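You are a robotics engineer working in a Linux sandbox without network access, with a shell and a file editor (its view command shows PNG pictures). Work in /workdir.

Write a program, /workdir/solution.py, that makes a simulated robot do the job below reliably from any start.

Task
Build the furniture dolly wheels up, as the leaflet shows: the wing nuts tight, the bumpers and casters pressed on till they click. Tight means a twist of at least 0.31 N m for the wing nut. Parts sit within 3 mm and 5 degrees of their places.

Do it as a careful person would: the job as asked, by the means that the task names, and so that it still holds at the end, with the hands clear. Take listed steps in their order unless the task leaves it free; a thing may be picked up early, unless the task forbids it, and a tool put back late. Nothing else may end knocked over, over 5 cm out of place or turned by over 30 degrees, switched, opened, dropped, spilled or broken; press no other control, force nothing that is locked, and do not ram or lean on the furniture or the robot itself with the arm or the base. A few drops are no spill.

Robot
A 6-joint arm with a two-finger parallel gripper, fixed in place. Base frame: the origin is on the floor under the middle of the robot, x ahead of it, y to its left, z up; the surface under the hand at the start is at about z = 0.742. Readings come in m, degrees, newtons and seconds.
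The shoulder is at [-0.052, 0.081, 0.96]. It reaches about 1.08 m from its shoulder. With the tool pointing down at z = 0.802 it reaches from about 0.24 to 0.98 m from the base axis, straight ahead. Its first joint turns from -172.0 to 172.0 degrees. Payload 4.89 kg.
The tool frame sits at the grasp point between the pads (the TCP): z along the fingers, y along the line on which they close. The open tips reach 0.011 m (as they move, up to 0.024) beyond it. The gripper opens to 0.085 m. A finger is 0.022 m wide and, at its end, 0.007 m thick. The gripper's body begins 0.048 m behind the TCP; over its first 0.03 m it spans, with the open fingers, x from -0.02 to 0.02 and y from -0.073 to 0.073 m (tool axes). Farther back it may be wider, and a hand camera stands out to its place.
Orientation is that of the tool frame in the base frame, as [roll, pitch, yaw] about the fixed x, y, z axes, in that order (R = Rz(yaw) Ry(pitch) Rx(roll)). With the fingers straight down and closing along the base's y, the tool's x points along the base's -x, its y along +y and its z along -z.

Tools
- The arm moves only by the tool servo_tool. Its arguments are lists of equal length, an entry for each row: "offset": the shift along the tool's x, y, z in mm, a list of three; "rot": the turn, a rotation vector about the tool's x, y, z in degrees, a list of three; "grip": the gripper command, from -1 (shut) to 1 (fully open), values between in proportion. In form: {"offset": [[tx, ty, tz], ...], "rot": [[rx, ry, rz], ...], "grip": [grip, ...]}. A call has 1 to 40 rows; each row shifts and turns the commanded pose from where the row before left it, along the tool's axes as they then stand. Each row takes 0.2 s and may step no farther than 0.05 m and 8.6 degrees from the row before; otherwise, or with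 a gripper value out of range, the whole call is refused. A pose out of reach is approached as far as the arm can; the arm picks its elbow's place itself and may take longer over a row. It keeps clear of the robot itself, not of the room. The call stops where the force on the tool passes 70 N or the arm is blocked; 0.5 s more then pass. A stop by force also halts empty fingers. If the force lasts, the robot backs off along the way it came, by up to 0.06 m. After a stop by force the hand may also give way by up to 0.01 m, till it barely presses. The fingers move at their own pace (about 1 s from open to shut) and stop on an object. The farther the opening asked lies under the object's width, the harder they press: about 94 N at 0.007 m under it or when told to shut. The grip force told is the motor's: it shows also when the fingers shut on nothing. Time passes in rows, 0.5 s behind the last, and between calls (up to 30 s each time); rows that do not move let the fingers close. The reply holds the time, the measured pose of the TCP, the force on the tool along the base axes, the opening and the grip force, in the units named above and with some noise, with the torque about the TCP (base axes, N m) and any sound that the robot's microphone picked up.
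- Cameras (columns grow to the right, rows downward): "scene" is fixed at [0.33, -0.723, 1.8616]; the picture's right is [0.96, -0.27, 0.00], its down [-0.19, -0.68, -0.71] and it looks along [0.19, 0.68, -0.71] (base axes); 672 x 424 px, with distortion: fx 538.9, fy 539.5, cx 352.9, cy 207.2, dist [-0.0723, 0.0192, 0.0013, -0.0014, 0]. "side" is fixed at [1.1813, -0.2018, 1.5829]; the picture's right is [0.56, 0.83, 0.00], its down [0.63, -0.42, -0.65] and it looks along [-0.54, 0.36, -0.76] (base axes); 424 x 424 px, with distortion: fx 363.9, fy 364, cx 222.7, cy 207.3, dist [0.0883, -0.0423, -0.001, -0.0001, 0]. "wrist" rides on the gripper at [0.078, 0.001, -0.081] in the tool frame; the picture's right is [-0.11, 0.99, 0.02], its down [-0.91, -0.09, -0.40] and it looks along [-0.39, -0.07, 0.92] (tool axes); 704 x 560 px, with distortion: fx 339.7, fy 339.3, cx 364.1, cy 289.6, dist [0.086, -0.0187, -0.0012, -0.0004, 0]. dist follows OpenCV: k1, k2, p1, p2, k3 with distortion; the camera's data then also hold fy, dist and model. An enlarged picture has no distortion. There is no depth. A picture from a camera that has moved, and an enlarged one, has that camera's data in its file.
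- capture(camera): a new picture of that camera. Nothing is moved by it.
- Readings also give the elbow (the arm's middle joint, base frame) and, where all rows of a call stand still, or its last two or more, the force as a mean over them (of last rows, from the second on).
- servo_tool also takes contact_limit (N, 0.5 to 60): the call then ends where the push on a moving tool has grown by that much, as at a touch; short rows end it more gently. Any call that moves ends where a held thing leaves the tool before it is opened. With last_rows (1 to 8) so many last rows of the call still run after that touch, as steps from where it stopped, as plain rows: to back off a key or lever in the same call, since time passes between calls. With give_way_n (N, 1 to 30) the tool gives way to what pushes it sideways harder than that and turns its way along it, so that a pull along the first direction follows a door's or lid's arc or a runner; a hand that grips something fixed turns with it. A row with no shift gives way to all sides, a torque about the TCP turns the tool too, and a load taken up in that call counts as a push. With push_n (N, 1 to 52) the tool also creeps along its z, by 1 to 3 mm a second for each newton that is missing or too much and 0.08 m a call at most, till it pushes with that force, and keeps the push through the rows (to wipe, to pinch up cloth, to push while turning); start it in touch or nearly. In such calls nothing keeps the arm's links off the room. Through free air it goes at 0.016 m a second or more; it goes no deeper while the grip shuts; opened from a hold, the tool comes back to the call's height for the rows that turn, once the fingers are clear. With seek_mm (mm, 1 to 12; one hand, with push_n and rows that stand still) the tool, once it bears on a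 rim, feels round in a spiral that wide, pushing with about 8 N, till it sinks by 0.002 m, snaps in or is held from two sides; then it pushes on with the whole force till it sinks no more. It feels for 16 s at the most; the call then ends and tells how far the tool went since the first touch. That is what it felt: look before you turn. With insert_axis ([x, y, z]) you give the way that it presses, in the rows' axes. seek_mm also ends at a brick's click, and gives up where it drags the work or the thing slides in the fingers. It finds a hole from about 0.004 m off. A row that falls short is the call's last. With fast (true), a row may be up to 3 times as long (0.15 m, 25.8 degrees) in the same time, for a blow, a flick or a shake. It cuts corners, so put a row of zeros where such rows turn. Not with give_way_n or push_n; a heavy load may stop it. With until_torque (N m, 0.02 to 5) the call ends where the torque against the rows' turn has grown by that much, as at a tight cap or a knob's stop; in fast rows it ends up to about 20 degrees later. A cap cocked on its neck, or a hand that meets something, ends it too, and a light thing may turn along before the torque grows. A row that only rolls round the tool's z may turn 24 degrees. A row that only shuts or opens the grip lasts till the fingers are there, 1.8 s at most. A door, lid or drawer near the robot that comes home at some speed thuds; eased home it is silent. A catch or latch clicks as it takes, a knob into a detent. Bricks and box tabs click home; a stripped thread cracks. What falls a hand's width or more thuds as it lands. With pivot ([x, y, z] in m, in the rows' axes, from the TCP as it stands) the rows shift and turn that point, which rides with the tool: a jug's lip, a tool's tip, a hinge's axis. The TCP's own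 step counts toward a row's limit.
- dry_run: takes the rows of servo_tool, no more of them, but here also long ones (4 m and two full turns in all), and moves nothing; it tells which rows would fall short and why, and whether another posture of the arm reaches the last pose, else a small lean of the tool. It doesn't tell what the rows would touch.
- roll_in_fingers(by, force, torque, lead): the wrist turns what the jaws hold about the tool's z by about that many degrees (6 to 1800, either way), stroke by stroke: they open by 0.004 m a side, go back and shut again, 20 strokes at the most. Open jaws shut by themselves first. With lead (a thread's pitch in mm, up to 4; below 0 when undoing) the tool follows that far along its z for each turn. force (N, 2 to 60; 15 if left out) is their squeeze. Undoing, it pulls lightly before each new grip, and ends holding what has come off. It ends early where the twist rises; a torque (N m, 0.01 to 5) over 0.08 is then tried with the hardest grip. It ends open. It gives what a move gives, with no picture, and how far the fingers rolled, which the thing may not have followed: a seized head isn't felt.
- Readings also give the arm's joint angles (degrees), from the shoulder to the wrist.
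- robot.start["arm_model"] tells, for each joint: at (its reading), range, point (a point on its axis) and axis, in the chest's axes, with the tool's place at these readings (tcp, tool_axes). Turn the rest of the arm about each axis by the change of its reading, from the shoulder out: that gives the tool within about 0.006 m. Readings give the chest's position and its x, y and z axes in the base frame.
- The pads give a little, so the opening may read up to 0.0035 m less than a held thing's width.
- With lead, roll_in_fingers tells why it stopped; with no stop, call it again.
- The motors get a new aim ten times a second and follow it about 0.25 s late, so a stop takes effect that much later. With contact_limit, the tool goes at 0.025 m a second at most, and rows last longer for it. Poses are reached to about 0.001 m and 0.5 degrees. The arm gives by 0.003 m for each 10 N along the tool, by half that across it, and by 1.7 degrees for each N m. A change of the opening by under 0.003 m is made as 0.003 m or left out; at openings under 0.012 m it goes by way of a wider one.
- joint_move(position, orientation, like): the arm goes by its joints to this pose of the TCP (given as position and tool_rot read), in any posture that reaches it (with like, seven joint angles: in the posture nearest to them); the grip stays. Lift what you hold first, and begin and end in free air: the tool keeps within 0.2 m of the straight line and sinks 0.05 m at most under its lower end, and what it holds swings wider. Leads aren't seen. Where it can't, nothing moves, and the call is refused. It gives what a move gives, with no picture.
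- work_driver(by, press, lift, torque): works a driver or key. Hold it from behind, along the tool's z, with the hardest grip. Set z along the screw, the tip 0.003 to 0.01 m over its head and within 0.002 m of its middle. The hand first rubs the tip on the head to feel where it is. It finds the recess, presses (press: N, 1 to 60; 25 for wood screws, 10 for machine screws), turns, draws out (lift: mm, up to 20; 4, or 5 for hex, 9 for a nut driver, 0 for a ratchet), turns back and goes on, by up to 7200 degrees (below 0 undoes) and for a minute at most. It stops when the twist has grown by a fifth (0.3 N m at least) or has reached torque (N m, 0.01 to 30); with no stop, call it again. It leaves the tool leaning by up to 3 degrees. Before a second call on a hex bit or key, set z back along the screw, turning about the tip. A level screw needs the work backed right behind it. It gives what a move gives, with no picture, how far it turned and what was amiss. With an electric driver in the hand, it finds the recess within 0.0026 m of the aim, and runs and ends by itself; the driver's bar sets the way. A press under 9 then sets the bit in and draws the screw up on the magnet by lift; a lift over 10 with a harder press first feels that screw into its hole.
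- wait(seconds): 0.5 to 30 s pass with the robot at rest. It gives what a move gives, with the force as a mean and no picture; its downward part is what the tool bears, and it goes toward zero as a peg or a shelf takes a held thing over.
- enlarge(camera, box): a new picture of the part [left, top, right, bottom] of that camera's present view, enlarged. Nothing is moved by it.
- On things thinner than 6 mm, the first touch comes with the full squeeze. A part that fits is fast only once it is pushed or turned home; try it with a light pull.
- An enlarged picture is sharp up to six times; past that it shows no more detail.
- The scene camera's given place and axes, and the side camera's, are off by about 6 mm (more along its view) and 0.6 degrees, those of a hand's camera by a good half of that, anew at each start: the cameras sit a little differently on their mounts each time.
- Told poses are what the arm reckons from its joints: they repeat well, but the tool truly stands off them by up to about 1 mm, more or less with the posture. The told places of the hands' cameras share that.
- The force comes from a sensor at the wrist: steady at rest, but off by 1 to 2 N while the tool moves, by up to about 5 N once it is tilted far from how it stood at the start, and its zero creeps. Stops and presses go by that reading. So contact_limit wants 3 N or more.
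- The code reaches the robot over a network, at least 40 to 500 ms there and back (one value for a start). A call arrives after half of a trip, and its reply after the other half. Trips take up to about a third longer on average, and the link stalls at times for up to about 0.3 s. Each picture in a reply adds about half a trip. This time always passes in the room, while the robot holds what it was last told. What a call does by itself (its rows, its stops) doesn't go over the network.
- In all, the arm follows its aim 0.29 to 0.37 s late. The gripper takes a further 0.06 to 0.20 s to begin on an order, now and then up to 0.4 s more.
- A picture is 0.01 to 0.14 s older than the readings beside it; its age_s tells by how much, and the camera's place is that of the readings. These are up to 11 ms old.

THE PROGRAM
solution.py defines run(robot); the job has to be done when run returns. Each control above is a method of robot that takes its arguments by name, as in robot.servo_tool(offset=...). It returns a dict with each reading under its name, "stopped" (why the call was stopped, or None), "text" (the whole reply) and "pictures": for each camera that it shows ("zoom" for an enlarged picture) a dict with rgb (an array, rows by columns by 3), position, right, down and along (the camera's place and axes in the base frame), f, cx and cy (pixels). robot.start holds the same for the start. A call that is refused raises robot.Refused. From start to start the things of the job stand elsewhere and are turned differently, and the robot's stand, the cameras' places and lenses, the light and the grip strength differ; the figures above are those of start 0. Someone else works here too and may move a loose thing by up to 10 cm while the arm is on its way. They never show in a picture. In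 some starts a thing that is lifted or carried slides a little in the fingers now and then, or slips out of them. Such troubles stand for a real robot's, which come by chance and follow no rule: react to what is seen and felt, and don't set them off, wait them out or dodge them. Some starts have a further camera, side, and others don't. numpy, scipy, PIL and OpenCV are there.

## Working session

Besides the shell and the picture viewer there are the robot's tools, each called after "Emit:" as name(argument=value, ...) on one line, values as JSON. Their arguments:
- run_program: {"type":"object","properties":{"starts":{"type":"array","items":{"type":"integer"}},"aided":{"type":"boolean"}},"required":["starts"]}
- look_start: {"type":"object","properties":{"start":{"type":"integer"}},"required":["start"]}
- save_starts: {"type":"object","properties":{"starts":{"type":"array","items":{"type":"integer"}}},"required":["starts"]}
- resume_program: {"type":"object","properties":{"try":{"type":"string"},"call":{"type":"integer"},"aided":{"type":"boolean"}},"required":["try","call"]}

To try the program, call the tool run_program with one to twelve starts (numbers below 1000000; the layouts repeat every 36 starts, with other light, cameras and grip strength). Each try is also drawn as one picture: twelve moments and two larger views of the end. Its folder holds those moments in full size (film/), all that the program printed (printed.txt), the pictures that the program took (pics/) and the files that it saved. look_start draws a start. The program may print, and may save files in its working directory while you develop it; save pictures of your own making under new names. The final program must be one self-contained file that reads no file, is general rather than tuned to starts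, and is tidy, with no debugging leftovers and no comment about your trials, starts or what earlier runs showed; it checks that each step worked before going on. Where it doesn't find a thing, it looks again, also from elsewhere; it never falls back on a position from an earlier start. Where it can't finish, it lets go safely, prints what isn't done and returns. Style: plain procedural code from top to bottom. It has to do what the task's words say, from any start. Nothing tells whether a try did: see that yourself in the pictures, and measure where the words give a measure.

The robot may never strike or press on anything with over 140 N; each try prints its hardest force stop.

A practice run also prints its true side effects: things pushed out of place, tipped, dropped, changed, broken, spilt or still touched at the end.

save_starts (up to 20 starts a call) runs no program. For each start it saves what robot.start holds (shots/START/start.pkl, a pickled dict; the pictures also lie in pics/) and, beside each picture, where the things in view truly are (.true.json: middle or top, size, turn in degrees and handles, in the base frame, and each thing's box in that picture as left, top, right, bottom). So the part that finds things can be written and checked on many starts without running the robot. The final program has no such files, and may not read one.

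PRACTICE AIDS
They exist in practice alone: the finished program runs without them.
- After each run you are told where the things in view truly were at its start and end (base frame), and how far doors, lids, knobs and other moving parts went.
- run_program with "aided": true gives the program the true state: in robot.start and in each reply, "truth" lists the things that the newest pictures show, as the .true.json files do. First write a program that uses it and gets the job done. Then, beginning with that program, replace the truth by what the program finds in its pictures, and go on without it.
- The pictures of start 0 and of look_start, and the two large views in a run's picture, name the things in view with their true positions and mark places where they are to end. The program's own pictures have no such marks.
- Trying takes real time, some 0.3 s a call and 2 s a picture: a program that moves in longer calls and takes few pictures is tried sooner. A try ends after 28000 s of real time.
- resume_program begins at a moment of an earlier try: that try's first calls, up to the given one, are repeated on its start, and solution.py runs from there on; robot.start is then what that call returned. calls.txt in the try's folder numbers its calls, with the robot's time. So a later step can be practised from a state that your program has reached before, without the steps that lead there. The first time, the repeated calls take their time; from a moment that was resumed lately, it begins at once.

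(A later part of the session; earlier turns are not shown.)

```bash
cd /workdir && cat src/g_plan.py
```

```text
# ---------------------------------------------------------------- keeping clear of things

def obstacles(skip=None):
    """Points all over everything known, but for one loose part."""
    return np.vstack([cloud(name, T) for name, T in things(skip)])


def hand_boxes(opening):
    """The hand, with its camera and some room to spare behind the fingers, as boxes in the tool frame."""
    x, y, z = at(arm["mount"])
    return finger_boxes(opening) + [(-22, 22, -45, 45, -80, -46), (-44, 44, -46, 46, -305, -75),
                                    (30, x + 34, y - 22, y + 22, -155, z + 8), (-70, -30, -26, 26, -145, -78)]


def clearance(T, opening, others, load=False, floor=0.0):
    """How far hand and wrist (and their load, if asked) stay from the other things and from a floor over the table."""
    if not in_reach(T):
        return -99.0
    boxes, held = np.array(hand_boxes(opening), float), load and arm["held"]
    low, high = boxes[:, 0::2], boxes[:, 1::2]
    (swing, _, _, _), (out, up) = posture(T)
    joints = apply(shift(*arm["base"]) @ rz(swing), [(out, share * arm["aside"], up) for share in (0, 0.5, 1)])
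    carried = cloud(held["kind"], T @ held["grip"]) if held else joints
    bottom = np.minimum(low * T[2, :3], high * T[2, :3]).sum(1).min() + T[2, 3]
    lowest = min(joints[0, 2] - WRIST, carried[:, 2].min(), bottom)
    least = min(40.0, lowest - world["level"] - floor)
    points = others[others[:, 2] > lowest - least]
    tall = points[points[:, 2] > joints[0, 2] - WRIST - 40]
    least = min(least, norm(tall[:, None] - joints, axis=2).min(initial=999) - WRIST)
    local = apply(inv(T), points)
    local = local[((local > low.min(0) - least) & (local < high.max(0) + least)).all(1), None]
    least = min(least, norm(np.maximum(np.maximum(low - local, local - high), 0), axis=2).min(initial=999))
    if held:
        near = points[((points > carried.min(0) - least) & (points < carried.max(0) + least)).all(1)]
        gaps = shapes[held["kind"]]["tree"].query(apply(inv(T @ held["grip"]), near))[0]
        least = min(least, gaps.min(initial=999) - 2)
    return least


def drawn_in(T, distance):
    """T brought toward the robot by a distance, and further if it is out of reach."""
    inward = -unit((at(T) - arm["base"]) * [1, 1, 0])
    poses = [shift(*(distance + more) * inward) @ T for more in range(0, 300, 5)]
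    return next((P for P in poses if in_reach(P)), poses[0])


def route(A, B, others):
    """The lowest way from A to B that clears the things, as a list of stops; or None.

    Between its ends it stays higher than loose parts reach, as they may have been moved.
    A load is kept over the table wherever that can be done.
    """
    here, there = (clearance(end, arm["gap"], others, True) for end in (A, B))
    ends = (A, min(0.7 * here, here - 2)), (B, max(0.7 * there, 0))

    def free(T, wanted):
        close = [room for end, room in ends if apart(at(T), at(end)) < 15 and norm((T - end)[:3, :3]) < 0.1]
        floor = 0 if min(apart(at(T), at(A)), apart(at(T), at(B))) < 40 else 28
        return clearance(T, arm["gap"], others, True, floor) > min([wanted] + close)

    def rank(way):
        wanted, inward, then, rise = way
        beyond = arm["held"] and (inward and at_edge[0] or then and at_edge[1])
        return bool(beyond), -wanted, inward + then + max(rise, -1)

    at_edge = arm["held"] and [table_room(at(drawn_in(end, 120))) < 0 for end in (A, B)]
    ways = itertools.product((14, 5), (0, 120), (0, 120), (-np.inf, 0, 25, 55, 90, 140, 220, 320))
    for wanted, inward, then, rise in sorted(ways, key=rank):
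        height = min(max(A[2, 3], B[2, 3]) + rise, max(A[2, 3], B[2, 3], world["level"] + 400))
        first, last = (raised(T, max(0, height - T[2, 3])) for T in (A, B))
        stops = [drawn_in(first, 0), drawn_in(first, inward), drawn_in(last, then), drawn_in(last, 0), B]
        stops = [T for before, T in zip([A] + stops, stops) if norm(T - before) > 1e-6] or [B]
        if all(free(T, wanted) for before, stop in zip([A] + stops, stops) for T in path(before, stop, 15, 5)):
            return stops
    return None


def travel(T):
    stops = route(arm["aim"], T, obstacles())
    if stops is None:
        log("no route", clearance(arm["aim"], arm["gap"], obstacles(), True), clearance(T, arm["gap"], obstacles(), True))  #D
        raise Setback("the hand has no free way")
    go(*stops)


def backed(T, distance):
    return T @ shift(0, 0, -distance)


def elbow_room(T, opening, others):
    """The room round the fingers at T and on the way there; they may come close to what lies under them."""
    here = clearance(T, opening, others)
    if here < 0.3 or not in_reach(raised(T, 30)):
        return -1.0
    approach = raised(T, 5), raised(T, 25), backed(T, 30), backed(T, HOVER)
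    return min([here + 4] + [clearance(P, opening, others) for P in approach])


def awkwardness(T):
    """A cost that grows as the hand leans and as its camera is turned away from the robot's side."""
    (_, pitch, side, roll), _ = posture(T)
    return between(T[:3, 2], -UP) / 10 + (roll / 110) ** 2 + (side / 45) ** 4


# ---------------------------------------------------------------- choosing a grip

def pinch(point, heading, tilt, width, past):
    """A grip whose fingertips reach past a point."""
    return backed(hand(point, heading, tilt), tip_depth(width) - past)


def low_pinch(point, heading, tilt, width):
    """A grip on an upright line through point; the pads' lowest corner comes down to that point's height."""
    side, corner = np.copysign(1, tilt), min(11.0, 1.5 / np.tan(np.radians(abs(tilt)) + 1e-6))
    foot = apply(shift(*point) @ rz(heading), [-side * corner, 0, 0])
    return hand(foot, heading, tilt) @ shift(-11 * side, 0, -tip_depth(width))


def lies_flat(part):
    """Whether a washer lies on a top, with no room for the fingertips under its rim."""
    return part["kind"] == "washer" and part["T"][2, 3] - ground(at(part["T"])) < 4


def grips(part):
    """The ways to take a part: (tool pose in the part's frame, width, cost, whether it can be fitted so)."""
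    kind, s, product = part["kind"], world["scale"], itertools.product
    around, tilts = range(0, 360, 15), (0, 12, -12, 24, -24, 36, 44)
    if kind == "bumper":
        return [(low_pinch([0, 0, 3], heading, tilt, 44 * s), 44 * s, 0, True)
                for heading, tilt in product(around, tilts)]
    if kind == "batten":
        sides = ((0, 40 * s), (90, 24 * s), (180, 40 * s), (-90, 24 * s))
        return [(turned(low_pinch([x, 0, 5], heading, tilt, width), [roll, 0, 0], 12 * s * UP),
                 width, abs(x) / 15, roll == 0)
                for (roll, width), x, heading, tilt in product(sides, (0, 25, -25, 60, -60), (0, 180), tilts)]
    if lies_flat(part):    # only the pads' corners catch its rim; after a miss they take it at a new place
        return [(low_pinch([0, 0, 0.6], heading, tilt, 30 * s), 30 * s,
                 (36 - abs(tilt)) ** 2 / 50 + abs(wrap(heading - 17 * len(world["tried"]), 45)) / 2, True)
                for heading, tilt in product(range(0, 360, 5), (36, -33, 22, -22, 12))]
    if kind == "washer":
        return [(pinch([0, 0, 0], heading, tilt, 30 * s, 4), 30 * s, 0, True)
                for heading, tilt in product(around, tilts)]
    if kind == "nut":
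        by_hub = [(low_pinch([0, 0, 2.5], heading + skew, tilt, 19 * s), 19 * s, abs(skew) / 10, tilt == 0)
                  for heading, skew, tilt in product((0, 180), (0, 18, -18), tilts)]
        by_wings = [(low_pinch([0, 0, 9 * s], heading, tilt, 42 * s), 42 * s, 1, False)
                    for heading, tilt in product((90, -90), tilts)]
        return by_hub + by_wings
    by_fork = [(pinch(np.array([5, 0, 28]) * s, heading, tilt, 28 * s, 10), 28 * s, min(abs(tilt) / 5, 8), True)
               for heading, tilt in product((0, 180), range(-105, 106, 21))]
    on_side = [rx(-90 * side) @ rz(90 * side) for side in (1, -1)]    # z: the side that lies up; x: along the stem
    slants = ((0, 18), (0, 8), (180, 12), (180, 24), (180, 36), (180, 44))
    by_disc = [(side @ rx(lean) @ pinch([0.5 + abs(lean) / 13, 0, 0], heading, tilt, 32 * s, 7 - abs(lean) / 10),
                32 * s, abs(lean) / 10, False)
               for side, lean, (heading, tilt) in product(on_side, (0, 13, -13, 26, -26), slants)]
    by_stem = [(side @ rx(lean) @ pinch([14 + 0.3 * tilt * (heading == 0), 0, 0], heading, tilt, 10 * s, 5),
                10 * s, 2, False)
               for side, lean, (heading, tilt) in product(on_side, range(-84, 85, 14), slants + ((0, 30),))]
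    by_wheel = [(shift(*np.array(AXLE) * s) @ ry(skew) @ side @ pinch([0, 0, 0], heading, tilt, 50 * s, past), 50 * s,
                 abs(skew - 15) / 20 + 8 - past, heading == 0 and past == 8)
                for side, skew, heading, tilt, past in product(on_side, (-5, 10, 25, 38), (0, 180), tilts, (8, 1))]
    return by_stem + (by_fork if abs(part["T"][2, 1]) < 0.7 else by_disc + by_wheel)


def rough_grips(part):
    """Level pinches across whatever a part offers as it lies; they only serve to move it."""
    points, found = apply(part["T"], shapes[part["kind"]]["points"]), []
    for heading in () if lies_flat(part) else bearing(part["T"][:3, 0]) + np.arange(0, 360, 10):
        local = apply(rz(-heading), points)
        left, right = (local[side * local[:, 1] > (side * local[:, 1]).max() - 0.7].mean(0) for side in (1, -1))
        width, slant = np.ptp(local[:, 1]), between(left - right, np.array([0, 1, 0]))
        if width >= 70 or slant >= 25:
            continue
        waist = min(left[2], right[2])
        low = max(np.clip(local[:, 2].min() + 1, waist - 6, waist - 4), ground(points.mean(0)) + 0.8)
        for along, tilt in itertools.product((0, 6, -6), (0, 20, -20, 35, -35, -50)):
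            point = apply(rz(heading), [(left[0] + right[0]) / 2 + along, (left[1] + right[1]) / 2, low])
            grip = inv(part["T"]) @ low_pinch(point, heading, tilt, width)
            found.append((grip, width, 3 + slant / 3 + abs(along) / 2, False))
    return found


def table_room(point):
    """How far a point lies inside the part of the table on which things were seen to stand."""
    return cv2.pointPolygonTest(world["table"], tuple(point[:2]), True)


def free_spots(part):
    """Rest poses for a part on bare bits of the table that the hand reaches with ease."""
    kind, others, spots = part["kind"], KDTree(obstacles(part)[:, :2]), []
    poses = rest_poses(kind, np.zeros(3), range(0, 360, 20))
    outlines = np.array([cloud(kind, T)[::15, :2] for T in poses])
    for place in apply(world["bench"], np.mgrid[-600:601:30, -240:241:30, 0:1].reshape(3, -1).T):
        inside = table_room(place) - 0.7 * shapes[kind]["radius"]
        if 450 < apart(place, arm["base"]) < 850 and inside > 10 and others.query(place[:2])[0] > 30:
            rooms = others.query(outlines + place[:2])[0].min(1)
            cost = apart(place, at(part["T"])) - 15 * np.minimum(rooms, 45).mean() - 2 * min(inside, 110)
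            spots.append((cost, len(spots), [shift(*place) @ T for T, room in zip(poses, rooms) if room > 8]))
    return [T for _, _, choice in sorted(spot for spot in spots if spot[2])[:7:3] for T in choice]


def tipped(kind, spots, grip):
    """(pose, cost) just over the spots, tipped where a hand in this grip would lean too far.

    A part that is tipped a little topples back; one that is tipped far has at least been turned part of the way.
    """
    options = []
    for T in spots:
        fingers = (T @ grip)[:3, 2]
        axis = unit(np.cross(fingers, -UP) + 1e-4 * T[:3, 0])
        if kind == "batten":
            axis = T[:3, 0] * np.sign(axis @ T[:3, 0])
        for excess in {max(0, between(fingers, -UP) - limit) for limit in (75, 63, 50, 33)}:
            P = turned(T, excess * axis, centre(kind, T))
            P = raised(P, cloud(kind, T)[:, 2].min() - cloud(kind, P)[:, 2].min())
            options += [(raised(P, 2 + gap), excess / 6 + max(0, excess - 45) / 2 + gap / 2) for gap in (0, 5, 13, 22)]
    return options


def goals(kind, grip, seat):
    """Where a part may go in this grip: (pose on the deck, cost). A lying caster may be stood up in any free socket."""
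    if kind == "batten":
        return [(seat @ rz(yaw), 0) for yaw in (0, 180)]
    if kind == "caster" and grip[2, 2] < -0.99:
        return [(seat, 0)]
    seats = free_seats(kind) if kind == "caster" else [seat]
    return [(T @ rz(yaw), 3 * (apart(at(T), at(seat)) > 1)) for T in seats for yaw in range(0, 360, 10)]


def best_goal(options, grip, opening, others):
    """Of the (pose, cost) options for a part held so, the one that is easiest on the hand (or None), and its cost."""
    best, least = None, np.inf
    for cost, _, T in sorted((cost + awkwardness(T @ grip), k, T) for k, (T, cost) in enumerate(options)):
        if cost >= least:
            break
        room = elbow_room(T @ grip, opening, others)
        if room > 1.5 and cost + max(0, 6 - room) < least:
            best, least = T, cost + max(0, 6 - room)
    return best, least


def stop_short(kind, grip, width):
    """How far over its seat a part is let go: the fingers may reach below it, and a caster must not click in askew."""
    if kind == "caster":
        return 0.0 if grip[2, 2] < -0.99 else 4.0
    tips = apply(grip, [(x, y * (width / 2 + 7), tip_depth(width)) for x in (11, -11) for y in (1, -1)])
    return max(0.0, 2.0 - tips[:, 2].min())


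def tried(T):
    """How often the hand has been in about this pose since it last took a part."""
    return sum(norm((T - before) * [30, 30, 30, 1]) < 12 for before in world["tried"])


def plan_move(part, seat=None):
    """How to take a part, and where to: onto the seat, or else to a spot where it can be taken better; or None."""
    kind, others, options, spots = part["kind"], obstacles(part), [], None
    faces = rest_poses(kind, np.zeros(3), [0])
    for (grip, width, cost, fits), spare in itertools.product(grips(part) + rough_grips(part), (14, 7)):
        T, fits = part["T"] @ grip, fits and seat is not None and not part["askew"]
        if T[2, 2] < -0.55 and in_reach(T, 12):
            detour = 0 if fits else 12 + max(0, min(between((face @ grip)[:3, 2], -UP) for face in faces) - 40) / 5
            options.append((cost + awkwardness(T) + detour + 2 * (spare < 14), len(options), grip, width, fits, spare))
    best, weighed = None, 0
    for cost, _, grip, width, fits, spare in sorted(options):
        if best and (cost >= best["cost"] or weighed > 40):
            break
        room = elbow_room(part["T"] @ grip, width + spare, others)
        cost += 1.5 * max(0, 6 - room) + 10 * tried(part["T"] @ grip)
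        if room < 1 or best and cost >= best["cost"]:
            continue
        if fits:
            short = stop_short(kind, grip, width)
            ends = [(raised(world["deck"] @ T, short), extra) for T, extra in goals(kind, grip, seat)]
            goal, _ = best_goal(ends, grip, width + 12, others)
            goal = None if goal is None else inv(world["deck"]) @ raised(goal, -short)
        else:
            spots, weighed = spots or free_spots(part), weighed + 1
            goal, effort = best_goal(tipped(kind, spots, grip), grip, width + 12, others)
            cost += max(0, effort - 12)
        if goal is not None and not (best and cost >= best["cost"]):
            best = dict(cost=cost, grip=grip, width=width, opening=width + spare, seat=goal if fits else None)
            best["room"] = room  #D
    return best


def plan_drag(part):
    """How the shut fingertips, set on its top, can draw a part out of a nook or from far off into the open; or None."""
    points, others = cloud(part["kind"], part["T"]), obstacles(part)
    crown = points[points[:, 2] > points[:, 2].max() - 4]
    top = np.r_[min(crown, key=lambda point: apart(point, points.mean(0)))[:2], points[:, 2].max()]
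    walls = KDTree(others[others[:, 2] > points[:, 2].min() + 2.5])

    def crowding(way, reach):
        return np.mean(np.maximum(0, reach - walls.query(points + way, distance_upper_bound=reach)[0]) ** 2)

    def trouble(way):
        """How hemmed in the part would be, and how far beyond an easy reach."""
        return np.array([crowding(way, 30), max(0, apart(top + way, arm["base"]) - 890)])

    ways = [apply(rz(angle), [length, 0, 0]) for angle in range(0, 360, 10) for length in (20, 40, 60, 120)]
    ways = [way for way in ways if any(trouble(way) < 0.8 * trouble(0)) and table_room(top + way) > 25
            and all(crowding(share * way, 5) < 1.3 * crowding(0, 5) + 0.05 for share in np.linspace(0.1, 1, 10))]
    ways.sort(key=lambda way: sum(trouble(way)) + norm(way) / 4)
    tilts = (0, 15, -15, 35, -35, 44, 52)
    poses = [low_pinch(top, heading, tilt, 0) for heading in range(0, 360, 15) for tilt in tilts]
    poses = [T for T in sorted(poses, key=awkwardness) if not tried(T) and elbow_room(T, 0, others) > 1]
    for way, T in itertools.product(ways[:20], poses):
        if all(elbow_room(shift(*share * way) @ T, 0, others) > 1 for share in (1, 0.75, 0.5, 0.25)):
            return dict(grip=inv(part["T"]) @ T, way=way)
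    return None
```

```bash
cd /workdir && cat src/h_work.py
```

```text
# ---------------------------------------------------------------- taking and putting down

def confirm(part, views):
    """Looks at a part again from where the hand is; with earlier views its height and lean are fitted too."""
    kind, name = part["kind"], shown(part["kind"], part["T"])
    pivot = centre(name, part["T"])
    yaws = {"batten": (0, 1, -1), "nut": (0, 10, -10), "caster": (0, 6, -6)}.get(kind, (0,))
    if views:
        view = screened(look(cloud(name, part["T"]), 6), pivot, shapes[name]["radius"], things(part))
        T, _ = fit(shapes[name], part["T"], views + [view], (3, 3, 3, 3, 3, 5), 2.5)
        if abs(centre(name, T)[2] - pivot[2]) < 3.5 and between(T[2, :3], part["T"][2, :3]) < 4:
            T, _ = fit(shapes[name], part["T"], [view], (3, 3, 0, 0, 0, 5))
        score = agreement(shapes[name], T, [view])
    else:
        T, score, view = pin_down(name, [turned(part["T"], UP * yaw, pivot) for yaw in yaws], 10, things(part))
        score = agreement(shapes[name], T, [view])
    if kind == "bumper":
        over, better = fit(shapes[kind], upturned(kind, T), [view], (3, 3, 0, 0, 0, 0), 1)
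        if better > max(score + 0.08, LIKELY):
            part.update(T=over, askew=over[2, 2] < 0.999)
            raise Setback("the bumper lies the other way up")
    log("confirm", kind, at(T) - at(part["T"]), rotvec(T @ inv(part["T"])), score)  #D
    if score < LIKELY:
        lose(part)
        raise Setback("the %s is not where it was seen" % kind)
    if kind in ("bumper", "washer"):
        T = T @ rz(-bearing((inv(part["T"]) @ T)[:3, 0]))
    part.update(T=T, score=max(score, part["score"]))
    return views + [view]


def pick(part, plan):
    """Brings the open fingers round a part, looking at it twice on the way, shuts them and lifts it."""
    kind, grip, width = part["kind"], plan["grip"], plan["width"]
    travel(backed(part["T"] @ grip, HOVER))
    set_fingers(plan["opening"])
    views = confirm(part, [])
    above = apply(inv(grip), shapes[kind]["cloud"])[:, 2].min()
    go(backed(part["T"] @ grip, min(HOVER - 20, tip_depth(width) - above + 12)))
    confirm(part, views)
    if elbow_room(part["T"] @ grip, plan["opening"], obstacles(part)) < 0.3:
        raise Setback("there is no room for the fingers")
    lose(part)
    flat = lies_flat(part)
    touched = feel(part["T"] @ grip, 6, 5) or flat and feel(raised(arm["aim"], -6), 4, 1.5)
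    if touched and norm(at(arm["T"]) - at(part["T"] @ grip)) > 2.5 + flat:
        raise Setback("the fingers met something beside the %s" % kind)
    if flat:    # lightly at first: a full squeeze that finds no hold flips the washer away
        set_fingers(0.88 * width, loaded=True)
    if not flat or arm["squeeze"] > 1:
        set_fingers(0.88 * width - 3 if kind == "washer" else 0, loaded=True)
    log("gripped", kind, arm["gap"], width, arm["squeeze"], at(arm["T"]) - at(part["T"] @ grip))  #D
    any_hold = plan["seat"] is None and kind != "washer" and len(world["tried"]) > 3    # where all else has failed
    if arm["squeeze"] < 2 or not (2 if any_hold else width - 4) < arm["gap"] < width + 3:
        raise Setback("the fingers did not shut on the %s" % kind)
    shape, view = shapes[shown(kind, part["T"])], look(cloud(kind, part["T"]), 6)
    T = shift(*view["tool"][:3, 1] * (inv(grip) - inv(view["tool"]) @ part["T"])[1, 3]) @ part["T"]
    lean, skews = (3, (0, 9, -9, 18, -18)) if kind == "caster" or part["askew"] else (0, (0,))
    T, score = best_fit(fit(shape, turned(T, UP * skew, at(T)), [view], (2, 2, 0, lean, lean, 5)) for skew in skews)
    seen, score = fit(shape, T, [view], (3, 1, 3, 3, 5, 5), axes=view["tool"])
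    log("in hand", at(T) - at(part["T"]), rotvec(T @ inv(part["T"])), at(seen) - at(T), rotvec(seen @ inv(T)), score)  #D
    if score < LIKELY:
        plan["seat"] = None
    arm["held"] = dict(part, grip=inv(view["tool"]) @ T, seen=inv(view["tool"]) @ seen, score=score, swing=0,
                       width=width, least=width - 5 if kind == "washer" else 1)
    hemmed = part["askew"] or shown(kind, T) != kind
    if hemmed and feel(raised(arm["aim"], 15), 6, 4):
        let_go()
        raise Setback("the %s is caught" % kind)
    del world["lost"]
    go(raised(view["tool"], 22 + STEM * hemmed), step=15)


def drag(part, plan):
    """Sets the shut fingertips lightly on a part and draws it along."""
    travel(backed(part["T"] @ plan["grip"], HOVER))
    confirm(part, [])
    set_fingers(0)
    lose(part)
    top = part["T"] @ plan["grip"]
    if feel(raised(top, 3), 6, 5) or not feel(raised(top, -6), 4, 1.5):
        raise Setback("the fingertips missed the %s" % part["kind"])
    send([raised(arm["aim"], -1.5)] * 2, loaded=True)
    go(shift(*plan["way"]) @ arm["aim"], step=4, loaded=True, contact_limit=10)
    log("dragged", at(arm["T"]) - at(top), plan["way"], arm["force"])  #D
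    world["lost"] = part["kind"], at(arm["T"] @ inv(plan["grip"]))
    go(backed(arm["aim"], HOVER))


def swung(angle):
    """A caster turned about its axle; held by the wheel, its fork hangs so."""
    return turned(np.eye(4), [0, angle, 0], shapes["caster"]["middle"])


def check_grip():
    """Sees whether the held part has slid in the fingers, and follows it."""
    held = arm["held"]
    kind, shape = held["kind"], shapes[held["kind"]]
    by_wheel = kind == "caster" and held["width"] > 40
    view = look(cloud(kind, arm["T"] @ held["grip"]), 10 + 10 * by_wheel)
    view["screens"] = view["screens"][:1]
    tool, slack, pads = view["tool"], (3, 1, 3, 3, 5, 5), [0, 0, tip_depth(held["width"]) - 6]

    def best(starts):
        return best_fit(fit(shape, start, [view], slack, 2.5, tool) for start in starts)

    swings = [swung(angle) for angle in (range(-40, 41, 4) if by_wheel else [0])]
    T, score = best(tool @ held["seen"] @ swing for swing in swings)
    if score < held["score"] - 0.12:
        other, _ = best(tool @ shift(x, 0, z) @ turned(held["seen"], [0, pitch, 0], pads) for x, z, pitch in
                        itertools.product((0, 3, -3, 6, -6, 10, -10), (0, 4, 8, -4), (0, 9, -9, 20, -20)))
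        T, score = best_fit([best(other @ swing for swing in swings), (T, score + 0.03)])
    # The distance from the lens is the least sure measure; take it so that the slide is the most nearly downward.
    ray, moved = unit(centre(kind, T) - at(eye_of(view))), centre(kind, T) - centre(kind, tool @ held["seen"])
    doubt = 40 / shape["radius"]
    seen = inv(tool) @ shift(*-ray * np.clip(moved[:2] @ ray[:2] / (ray[:2] @ ray[:2]), -doubt, doubt)) @ T
    if kind in ("bumper", "washer"):
        seen = seen @ rz(-bearing((inv(held["seen"]) @ seen)[:3, 0]))
    if by_wheel:
        held["swing"] = rotvec(inv(held["seen"]) @ seen)[1]
        seen = seen @ swung(-held["swing"])
    slide = seen @ inv(held["seen"])
    log("check grip", at(seen) - at(held["seen"]), rotvec(slide), score, arm["gap"], held["swing"])  #D
    if score < LIKELY or abs(arm["gap"] - held["width"]) > 4.5:
        raise slipped() if arm["squeeze"] < 2 else Setback("the %s has turned in the fingers" % kind)
    shifted = norm(centre(kind, seen) - centre(kind, held["seen"])) > 0.7
    if shifted or norm(rotvec(slide)) > (0.4 if kind == "batten" else 2):
        held.update(grip=slide @ held["grip"], seen=seen)


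def let_go():
    """Opens the fingers and backs out."""
    held, arm["held"] = arm["held"], None
    set_fingers(held["width"] + 12)
    go(backed(arm["aim"], HOVER))


def put_aside():
    """Lays the held part on a free spot and looks how it has come to lie."""
    held = arm["held"]
    kind, grip = held["kind"], inv(held["grip"])
    spots = free_spots(dict(held, T=arm["T"] @ held["grip"]))
    goal, _ = best_goal(tipped(kind, spots, grip), grip, held["width"] + 12, obstacles())
    if goal is None:
        raise Setback("there is no room to lay the %s down" % kind)
    log("aside", at(inv(world["deck"]) @ goal), goal[2, :3], posture(goal @ grip)[0])  #D
    travel(raised(goal, 30) @ grip)
    feel(raised(goal, -2.5) @ grip, 4, 4)
    let_go()
    look_round(kind, at(goal), 80)


# ---------------------------------------------------------------- fitting the parts

def free_seats(kind):
    """The places that still lack this kind of part, as poses on the deck."""
    seats = [shift(*np.array(place) * world["scale"]) for place in SEATS[kind]]
    filled = [at(T) for name, T in world["built"] if name == kind]
    return [seat for seat in seats if all(apart(place, at(seat)) >= 5 for place in filled)]


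def check_deck():
    """Fits the dolly to what the camera sees from here; tells whether it is still about where it was."""
    view = screened(look(), at(world["deck"]), 300, [(part["kind"], part["T"]) for part in world["loose"]])
    T, score = fit(shapes["dolly"], world["deck"], [view], (3, 3, 1, 0.4, 0.4, 1.5), 5)
    moved, near = T @ inv(world["deck"]), np.r_[at(arm["T"])[:2], world["level"] + BATTEN_TOP]
    log("check deck", apply(moved, near) - near, rotvec(moved), score)  #D
    if score > 0.6:    # the deck lies flat: what the fit lifts or tilts is the arm's error
        world["deck"] = shift(*(apply(moved, near) - near)[:2], 0) @ turned(world["deck"], rotvec(moved) * UP, near)
    return score > 0.6


def find_deck_again():
    """Looks for the deck round its last place: from above, then from higher up and farther round."""
    place = at(world["deck"])
    for height, within, widest in ((400, 160, 60), (560, 330, 90)):
        travel(drawn_in(hand(place + height * UP, outward(place)), 0))
        guesses = [world["deck"] @ rz(yaw) for yaw in range(-widest, widest + 1, 2)]
        found = [pin_down("dolly", [T @ rz(yaw / 2) for yaw in range(-3, 4)], 15)
                 for T in search(shapes["dolly"], guesses, look(), within) + [world["deck"]]]
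        T, score, _ = best_fit(found)
        log("deck again", at(T) - at(world["deck"]), score)  #D
        if score > 0.6:
            world["deck"] = T
            return
    raise Setback("the deck is not to be seen")


def line_up(seat):
    """Carries the held part over a seat, and measures the pin, bolts or socket that it is to go on."""
    held = arm["held"]
    kind, s = held["kind"], world["scale"]
    name, doubt = {"bumper": ("pin", 2.5), "caster": ("socket", 6)}.get(kind, ("bolt", 2.5))
    marks = [shift(seat[0, 3] + x * s, seat[1, 3], 0) for x in ((BOLT[0], -BOLT[0]) if kind == "batten" else (0,))]
    for again in (False, True):
        if again:
            find_deck_again()
        above, others = raised(world["deck"] @ seat, ENTRY[kind] * s + 20) @ inv(held["grip"]), obstacles()
        ahead = rz(bearing(above[:3, 1]) - 90)
        steps = (0, 0, 0), (30, 0, 5), (0, 45, 10), (0, -45, 10), (55, 0, 30), (0, 55, 60), (0, -55, 60), (0, 0, 70)
        stands = [shift(*apply(ahead, step)) @ above for step in steps]
        stands = [T for T in stands if clearance(T, arm["gap"], others, load=True) > 8] or [above]
        points = np.vstack([cloud(name, world["deck"] @ mark @ shift(4 * x, 4 * y, 0))
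                            for mark in marks for x, y in CORNERS])
        travel(max(stands, key=lambda T: in_sight(sight(T), points).mean()))
        check_grip()
        if not check_deck() and not again:
            continue
        found = [pin_down(name, [world["deck"] @ mark], doubt + 0.5) for mark in marks]
        ways = [at(T) - at(world["deck"] @ mark) for mark, (T, score, _) in zip(marks, found) if score > LIKELY]
        log("marks", [(at(T) - at(world["deck"] @ mark)).round(1).tolist() + [round(float(score), 2)] for mark, (T, score, _) in zip(marks, found)])  #D
        if ways and norm(np.mean(ways, axis=0)) < doubt:
            world["deck"] = shift(*np.mean(ways, axis=0)) @ world["deck"]
            return


def wiggle(home, radius):
    """Bears lightly on the held part and moves it in a small circle over its home, so that it finds its way."""
    middle = raised(home, arm["T"][2, 3] - home[2, 3] - 2)
    send([shift(*apply(rz(angle), [radius, 0, 0])) @ middle for angle in range(0, 451, 30)] + [middle] * 2, loaded=True)


def slide_on(seat):
    """Lowers the held part onto a seat, as far as it goes without force."""
    held = arm["held"]
    kind, entry = held["kind"], ENTRY[held["kind"]] * world["scale"]
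    for attempt in range(3):
        line_up(seat)
        T, short = world["deck"] @ seat, stop_short(kind, inv(held["grip"]), held["width"])
        home = T @ inv(held["grip"])
        over = shift(*apply(T, -entry * UP) - apply(T @ swung(held["swing"]), -entry * UP)) @ home
        go(raised(over, entry + 18), raised(over, entry + 4))
        if held["swing"]:    # the stem's tip goes into the socket's mouth, and the caster is righted about it
            feel(raised(over, entry - 3), 8)
            log("tip in", at(arm["T"]) - at(over), arm["force"])  #D
            feel(raised(home, entry - 4), 10)
            log("righted", at(arm["T"]) - at(home), arm["force"])  #D
        for radius in (0, 0.9, 1.8):
            if radius:
                wiggle(home, radius)
            feel(raised(home, short - 1), 8 if kind in ("batten", "caster") else 5, 4 if kind == "batten" else 2)
            left = arm["T"][2, 3] - home[2, 3]
            log("slid on", at(arm["T"]) - at(home), entry, short, arm["force"])  #D
            if arm["clicked"] or left < (entry - 2 + 0.4 * (attempt + radius) if kind == "nut" else short + 2.5):
                return
        go(raised(arm["aim"], 1), loaded=True)
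        if feel(raised(arm["aim"], entry + 17 - left), 6, 4):    # it does not come off again, so it has found its way
            feel(raised(home, left), 15)
            return
    raise Setback("the %s does not go on" % kind)


def press():
    """Presses straight down, harder and harder, till it has clicked, and eases off again."""
    start = T = arm["aim"]
    send([start] * 3, loaded=True)
    zero = arm["force"]
    for wanted in (22, 34, 46, 54, 60, 64, 67):
        force = arm["force"] - zero
        T = shift(*0.15 * force[:2], -0.42 * (wanted - force[2])) @ T
        if arm["clicked"] or send(path(arm["aim"], T, 4) + [T] * 3, loaded=True)["stopped"]:
            break
        log("press", wanted, arm["force"] - zero, at(arm["T"]) - at(start), arm["clicked"])  #D
    go(placed(start, at(arm["T"])), step=8, loaded=True)


def touch_top(T, height):
    """Sets the shut fingertips on a part of this height; tells whether they met it."""
    top = hand(at(T) + (height * world["scale"] + tip_depth(0)) * UP, outward(at(T)))
    set_fingers(0)
    go(raised(top, 20))
    return feel(raised(top, -4), 5)


def press_bumper(T):
    """Presses on a bumper that sits on its pin."""
    if touch_top(T, 16):
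        press()


def ease_batten(T, seat):
    """Joggles a batten that hangs on its bolts, and pushes it down them."""
    if touch_top(T, BATTEN_TOP - DECK_TOP):
        home = raised(arm["T"], (world["deck"] @ seat)[2, 3] - T[2, 3])
        for radius in (1.0, 2.0):
            wiggle(home, radius)
            if not feel(raised(home, 3), 20, 4):
                break


def press_caster(T):
    """Takes a caster that stands loose in its socket by the fork, turns it along the batten and presses it home."""
    s = world["scale"]
    home = placed(world["deck"], at(T))
    by_fork = [pinch(np.array([5, 0, 28]) * s, heading, 0, 28 * s, 10) for heading in (0, 180)]
    grip = min(by_fork, key=lambda G: max(abs(wrist_roll(P @ G)) for P in (T, home)))
    travel(backed(T @ grip, HOVER))
    set_fingers(28 * s + 16)
    if feel(T @ grip, 6, 5) and norm(at(arm["T"]) - at(T @ grip)) > 2.5:
        raise Setback("the fingers met something beside the caster")
    set_fingers(0)
    if not -4 < arm["gap"] - 28 * s < 3:
        raise Setback("the fingers did not shut on the caster")
    rough = wrist_roll(T @ grip) - wrist_roll(home @ grip)
    angle = rough + wrap(rotvec(home @ grip @ inv(arm["aim"]))[2] - rough)
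    send([turned(arm["aim"], a * UP, at(T)) for a in np.linspace(0, angle, int(abs(angle) / 7) + 2)])
    press()
    set_fingers(28 * s + 16)


def wrist_roll(T):
    return posture(T)[0][3]


def rolled(T, roll):
    return T @ rz(roll - wrist_roll(T))


def roll_rows(roll):
    """Rows that only roll the wrist, to this angle."""
    way = roll - wrist_roll(arm["aim"])
    return [arm["aim"] @ rz(angle) for angle in np.linspace(0, way, int(abs(way) / 23) + 2)[1:]]


def start_thread():
    """Turns the held nut, lightly pressed, about the bolt, so that the thread takes it."""
    start, axis = raised(arm["aim"], -2), at(arm["T"] @ arm["held"]["grip"])
    way = min(165 - wrist_roll(start), 200)
    angles = np.linspace(0, way, int(abs(way) / 7) + 2)
    send([raised(turned(start, -UP * angle, axis), -angle / 270) for angle in angles], loaded=True, until_torque=0.3)
    log("thread", way, start[2, 3] + 2 - arm["T"][2, 3], arm["force"], arm["twist"])  #D


def screw_down(T, seat):
    """Spins a started nut down, with the fingers as a loose fork round its wings, and tightens it."""
    s = world["scale"]
    fork, wide = 19 * s + 4, 42 * s + 10
    low = hand(at(world["deck"] @ seat) + (tip_depth(fork) + 4 * s) * UP, bearing(T[:3, 0]))
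    low = rolled(low, max(wrap(wrist_roll(low) + 101, 180) - 101, -160))
    go(raised(low, 45))
    set_fingers(wide)
    if feel(low, 6, 5):
        raise Setback("the fingers met something beside the nut")
    set_fingers(fork)
    for _ in range(18):
        if "torque" in (send(roll_rows(30), until_torque=0.2)["stopped"] or ""):
            tight = tighten()
            set_fingers(wide)
            return tight
        log("stroke", at(arm["T"]) - at(low), arm["force"], arm["twist"], arm["gap"], wrist_roll(arm["T"]))  #D
        rows = [arm["aim"]] + roll_rows(-160) + [rolled(low, -160)] * 2
        send(rows, [wide] * (len(rows) - 1) + [fork])
    set_fingers(wide)
    return False


def tighten():
    """Grips the nut and turns it in small steps till the twist is there, bearing down so that the deck stays put."""
    start = arm["aim"] @ rz(-3)
    send([start] * 3, loaded=True)
    zero, twists = arm["twist"], [0.0]
    set_fingers(0, loaded=True)
    for angle in np.arange(0, min(165 - wrist_roll(start), 120), 3):
        send([raised(start @ rz(angle), -7)] * 3, loaded=True)
        twists.append(arm["twist"] - zero)
        log("tighten", angle, wrist_roll(arm["T"]), at(arm["T"]) - at(start), arm["force"], twists[-1], arm["gap"])  #D
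        if min(twists[-2:]) > 1.7 * TIGHT:
            break
    send([arm["T"]] * 2, loaded=True)
    return min(twists[-2:]) > 1.7 * TIGHT


def on_seat(kind, seat):
    """Looks down on a seat; gives the pose of the part that is on it, or None."""
    name, place = shown(kind, seat), at(world["deck"] @ seat)
    travel(hand(place + (shapes[name]["cloud"][:, 2].max() + (130 if kind == "batten" else 60)) * UP, outward(place)))
    set_fingers(OPEN)
    if not check_deck():
        find_deck_again()
        raise Setback("the deck has moved")
    yaws = {"nut": range(0, 180, 12), "caster": range(0, 360, 10)}.get(kind, [0])
    home = raised(world["deck"] @ seat, {"nut": 4, "caster": 1, "bumper": 1}.get(kind, 0))
    others = [(other, T) for other, T in things() if apart(at(T), at(home)) > 5]
    T, score, view = pin_down(name, [home @ rz(yaw) for yaw in yaws], 6, others)
    if kind == "nut":
        ray = centre(name, T) - at(eye_of(view))
        T = shift(*ray * ((at(home) - at(T))[:2] @ ray[:2]) / (ray[:2] @ ray[:2])) @ T
    if kind in ("nut", "caster"):
        T, score = fit(shapes[name], T, [view], (0.3, 0.3, 3, 1, 1, 5) if kind == "nut" else (3, 3, 0, 5, 5, 5))
    if kind == "batten" and score < FAIR:    # it may have stuck on its way down
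        high, better = best_fit(fit(shapes[name], raised(home, height), [view], (1, 1, 2, 1, 1, 0.5))
                                for height in np.arange(5, ENTRY[kind] * world["scale"] - 3, 2))
        log("hanging", at(high) - at(home), rotvec(inv(home) @ high), better)  #D
        if better > FAIR:
            return high
    log("on seat", kind, at(T) - at(world["deck"] @ seat), rotvec(inv(home) @ T), score)  #D
    return T if score > LIKELY + 0.05 and apart(at(T), at(home)) < 3 and abs(T[2, 3] - home[2, 3]) < 8 else None


def fasten(kind):
    """Makes the part on the seat in work fast, and lists it as built; tells whether a part was there.

    A caster that has only been stood up in another socket is listed as loose, and so is a bumper that has to come off.
    """
    seat = world["in work"]
    for _ in range(4):
        T = on_seat(kind, seat)
        if T is None:
            return False
        if apart(at(seat), at(free_seats(kind)[0])) > 1 and not arm["clicked"]:
            return bool(add_part(kind, T, 1.0))
        fast = {"bumper": arm["clicked"], "caster": arm["clicked"], "nut": world["tight"]}.get(kind, True)
        if fast and T[2, 3] - (world["deck"] @ seat)[2, 3] < 3:
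            add_built(kind, placed(inv(world["deck"]) @ T, at(seat)))
            return True
        if kind == "bumper":
            press_bumper(T)
        elif kind == "batten":
            ease_batten(T, seat)
        elif kind == "nut":
            world["tight"] = screw_down(T, seat)
        else:
            press_caster(T)
        go(backed(arm["aim"], HOVER))
    if kind == "bumper" and add_part(kind, upturned(kind, T), 1.0, True):    # upside down, it does not click
        return True
    raise Setback("the %s does not go home" % kind)
```

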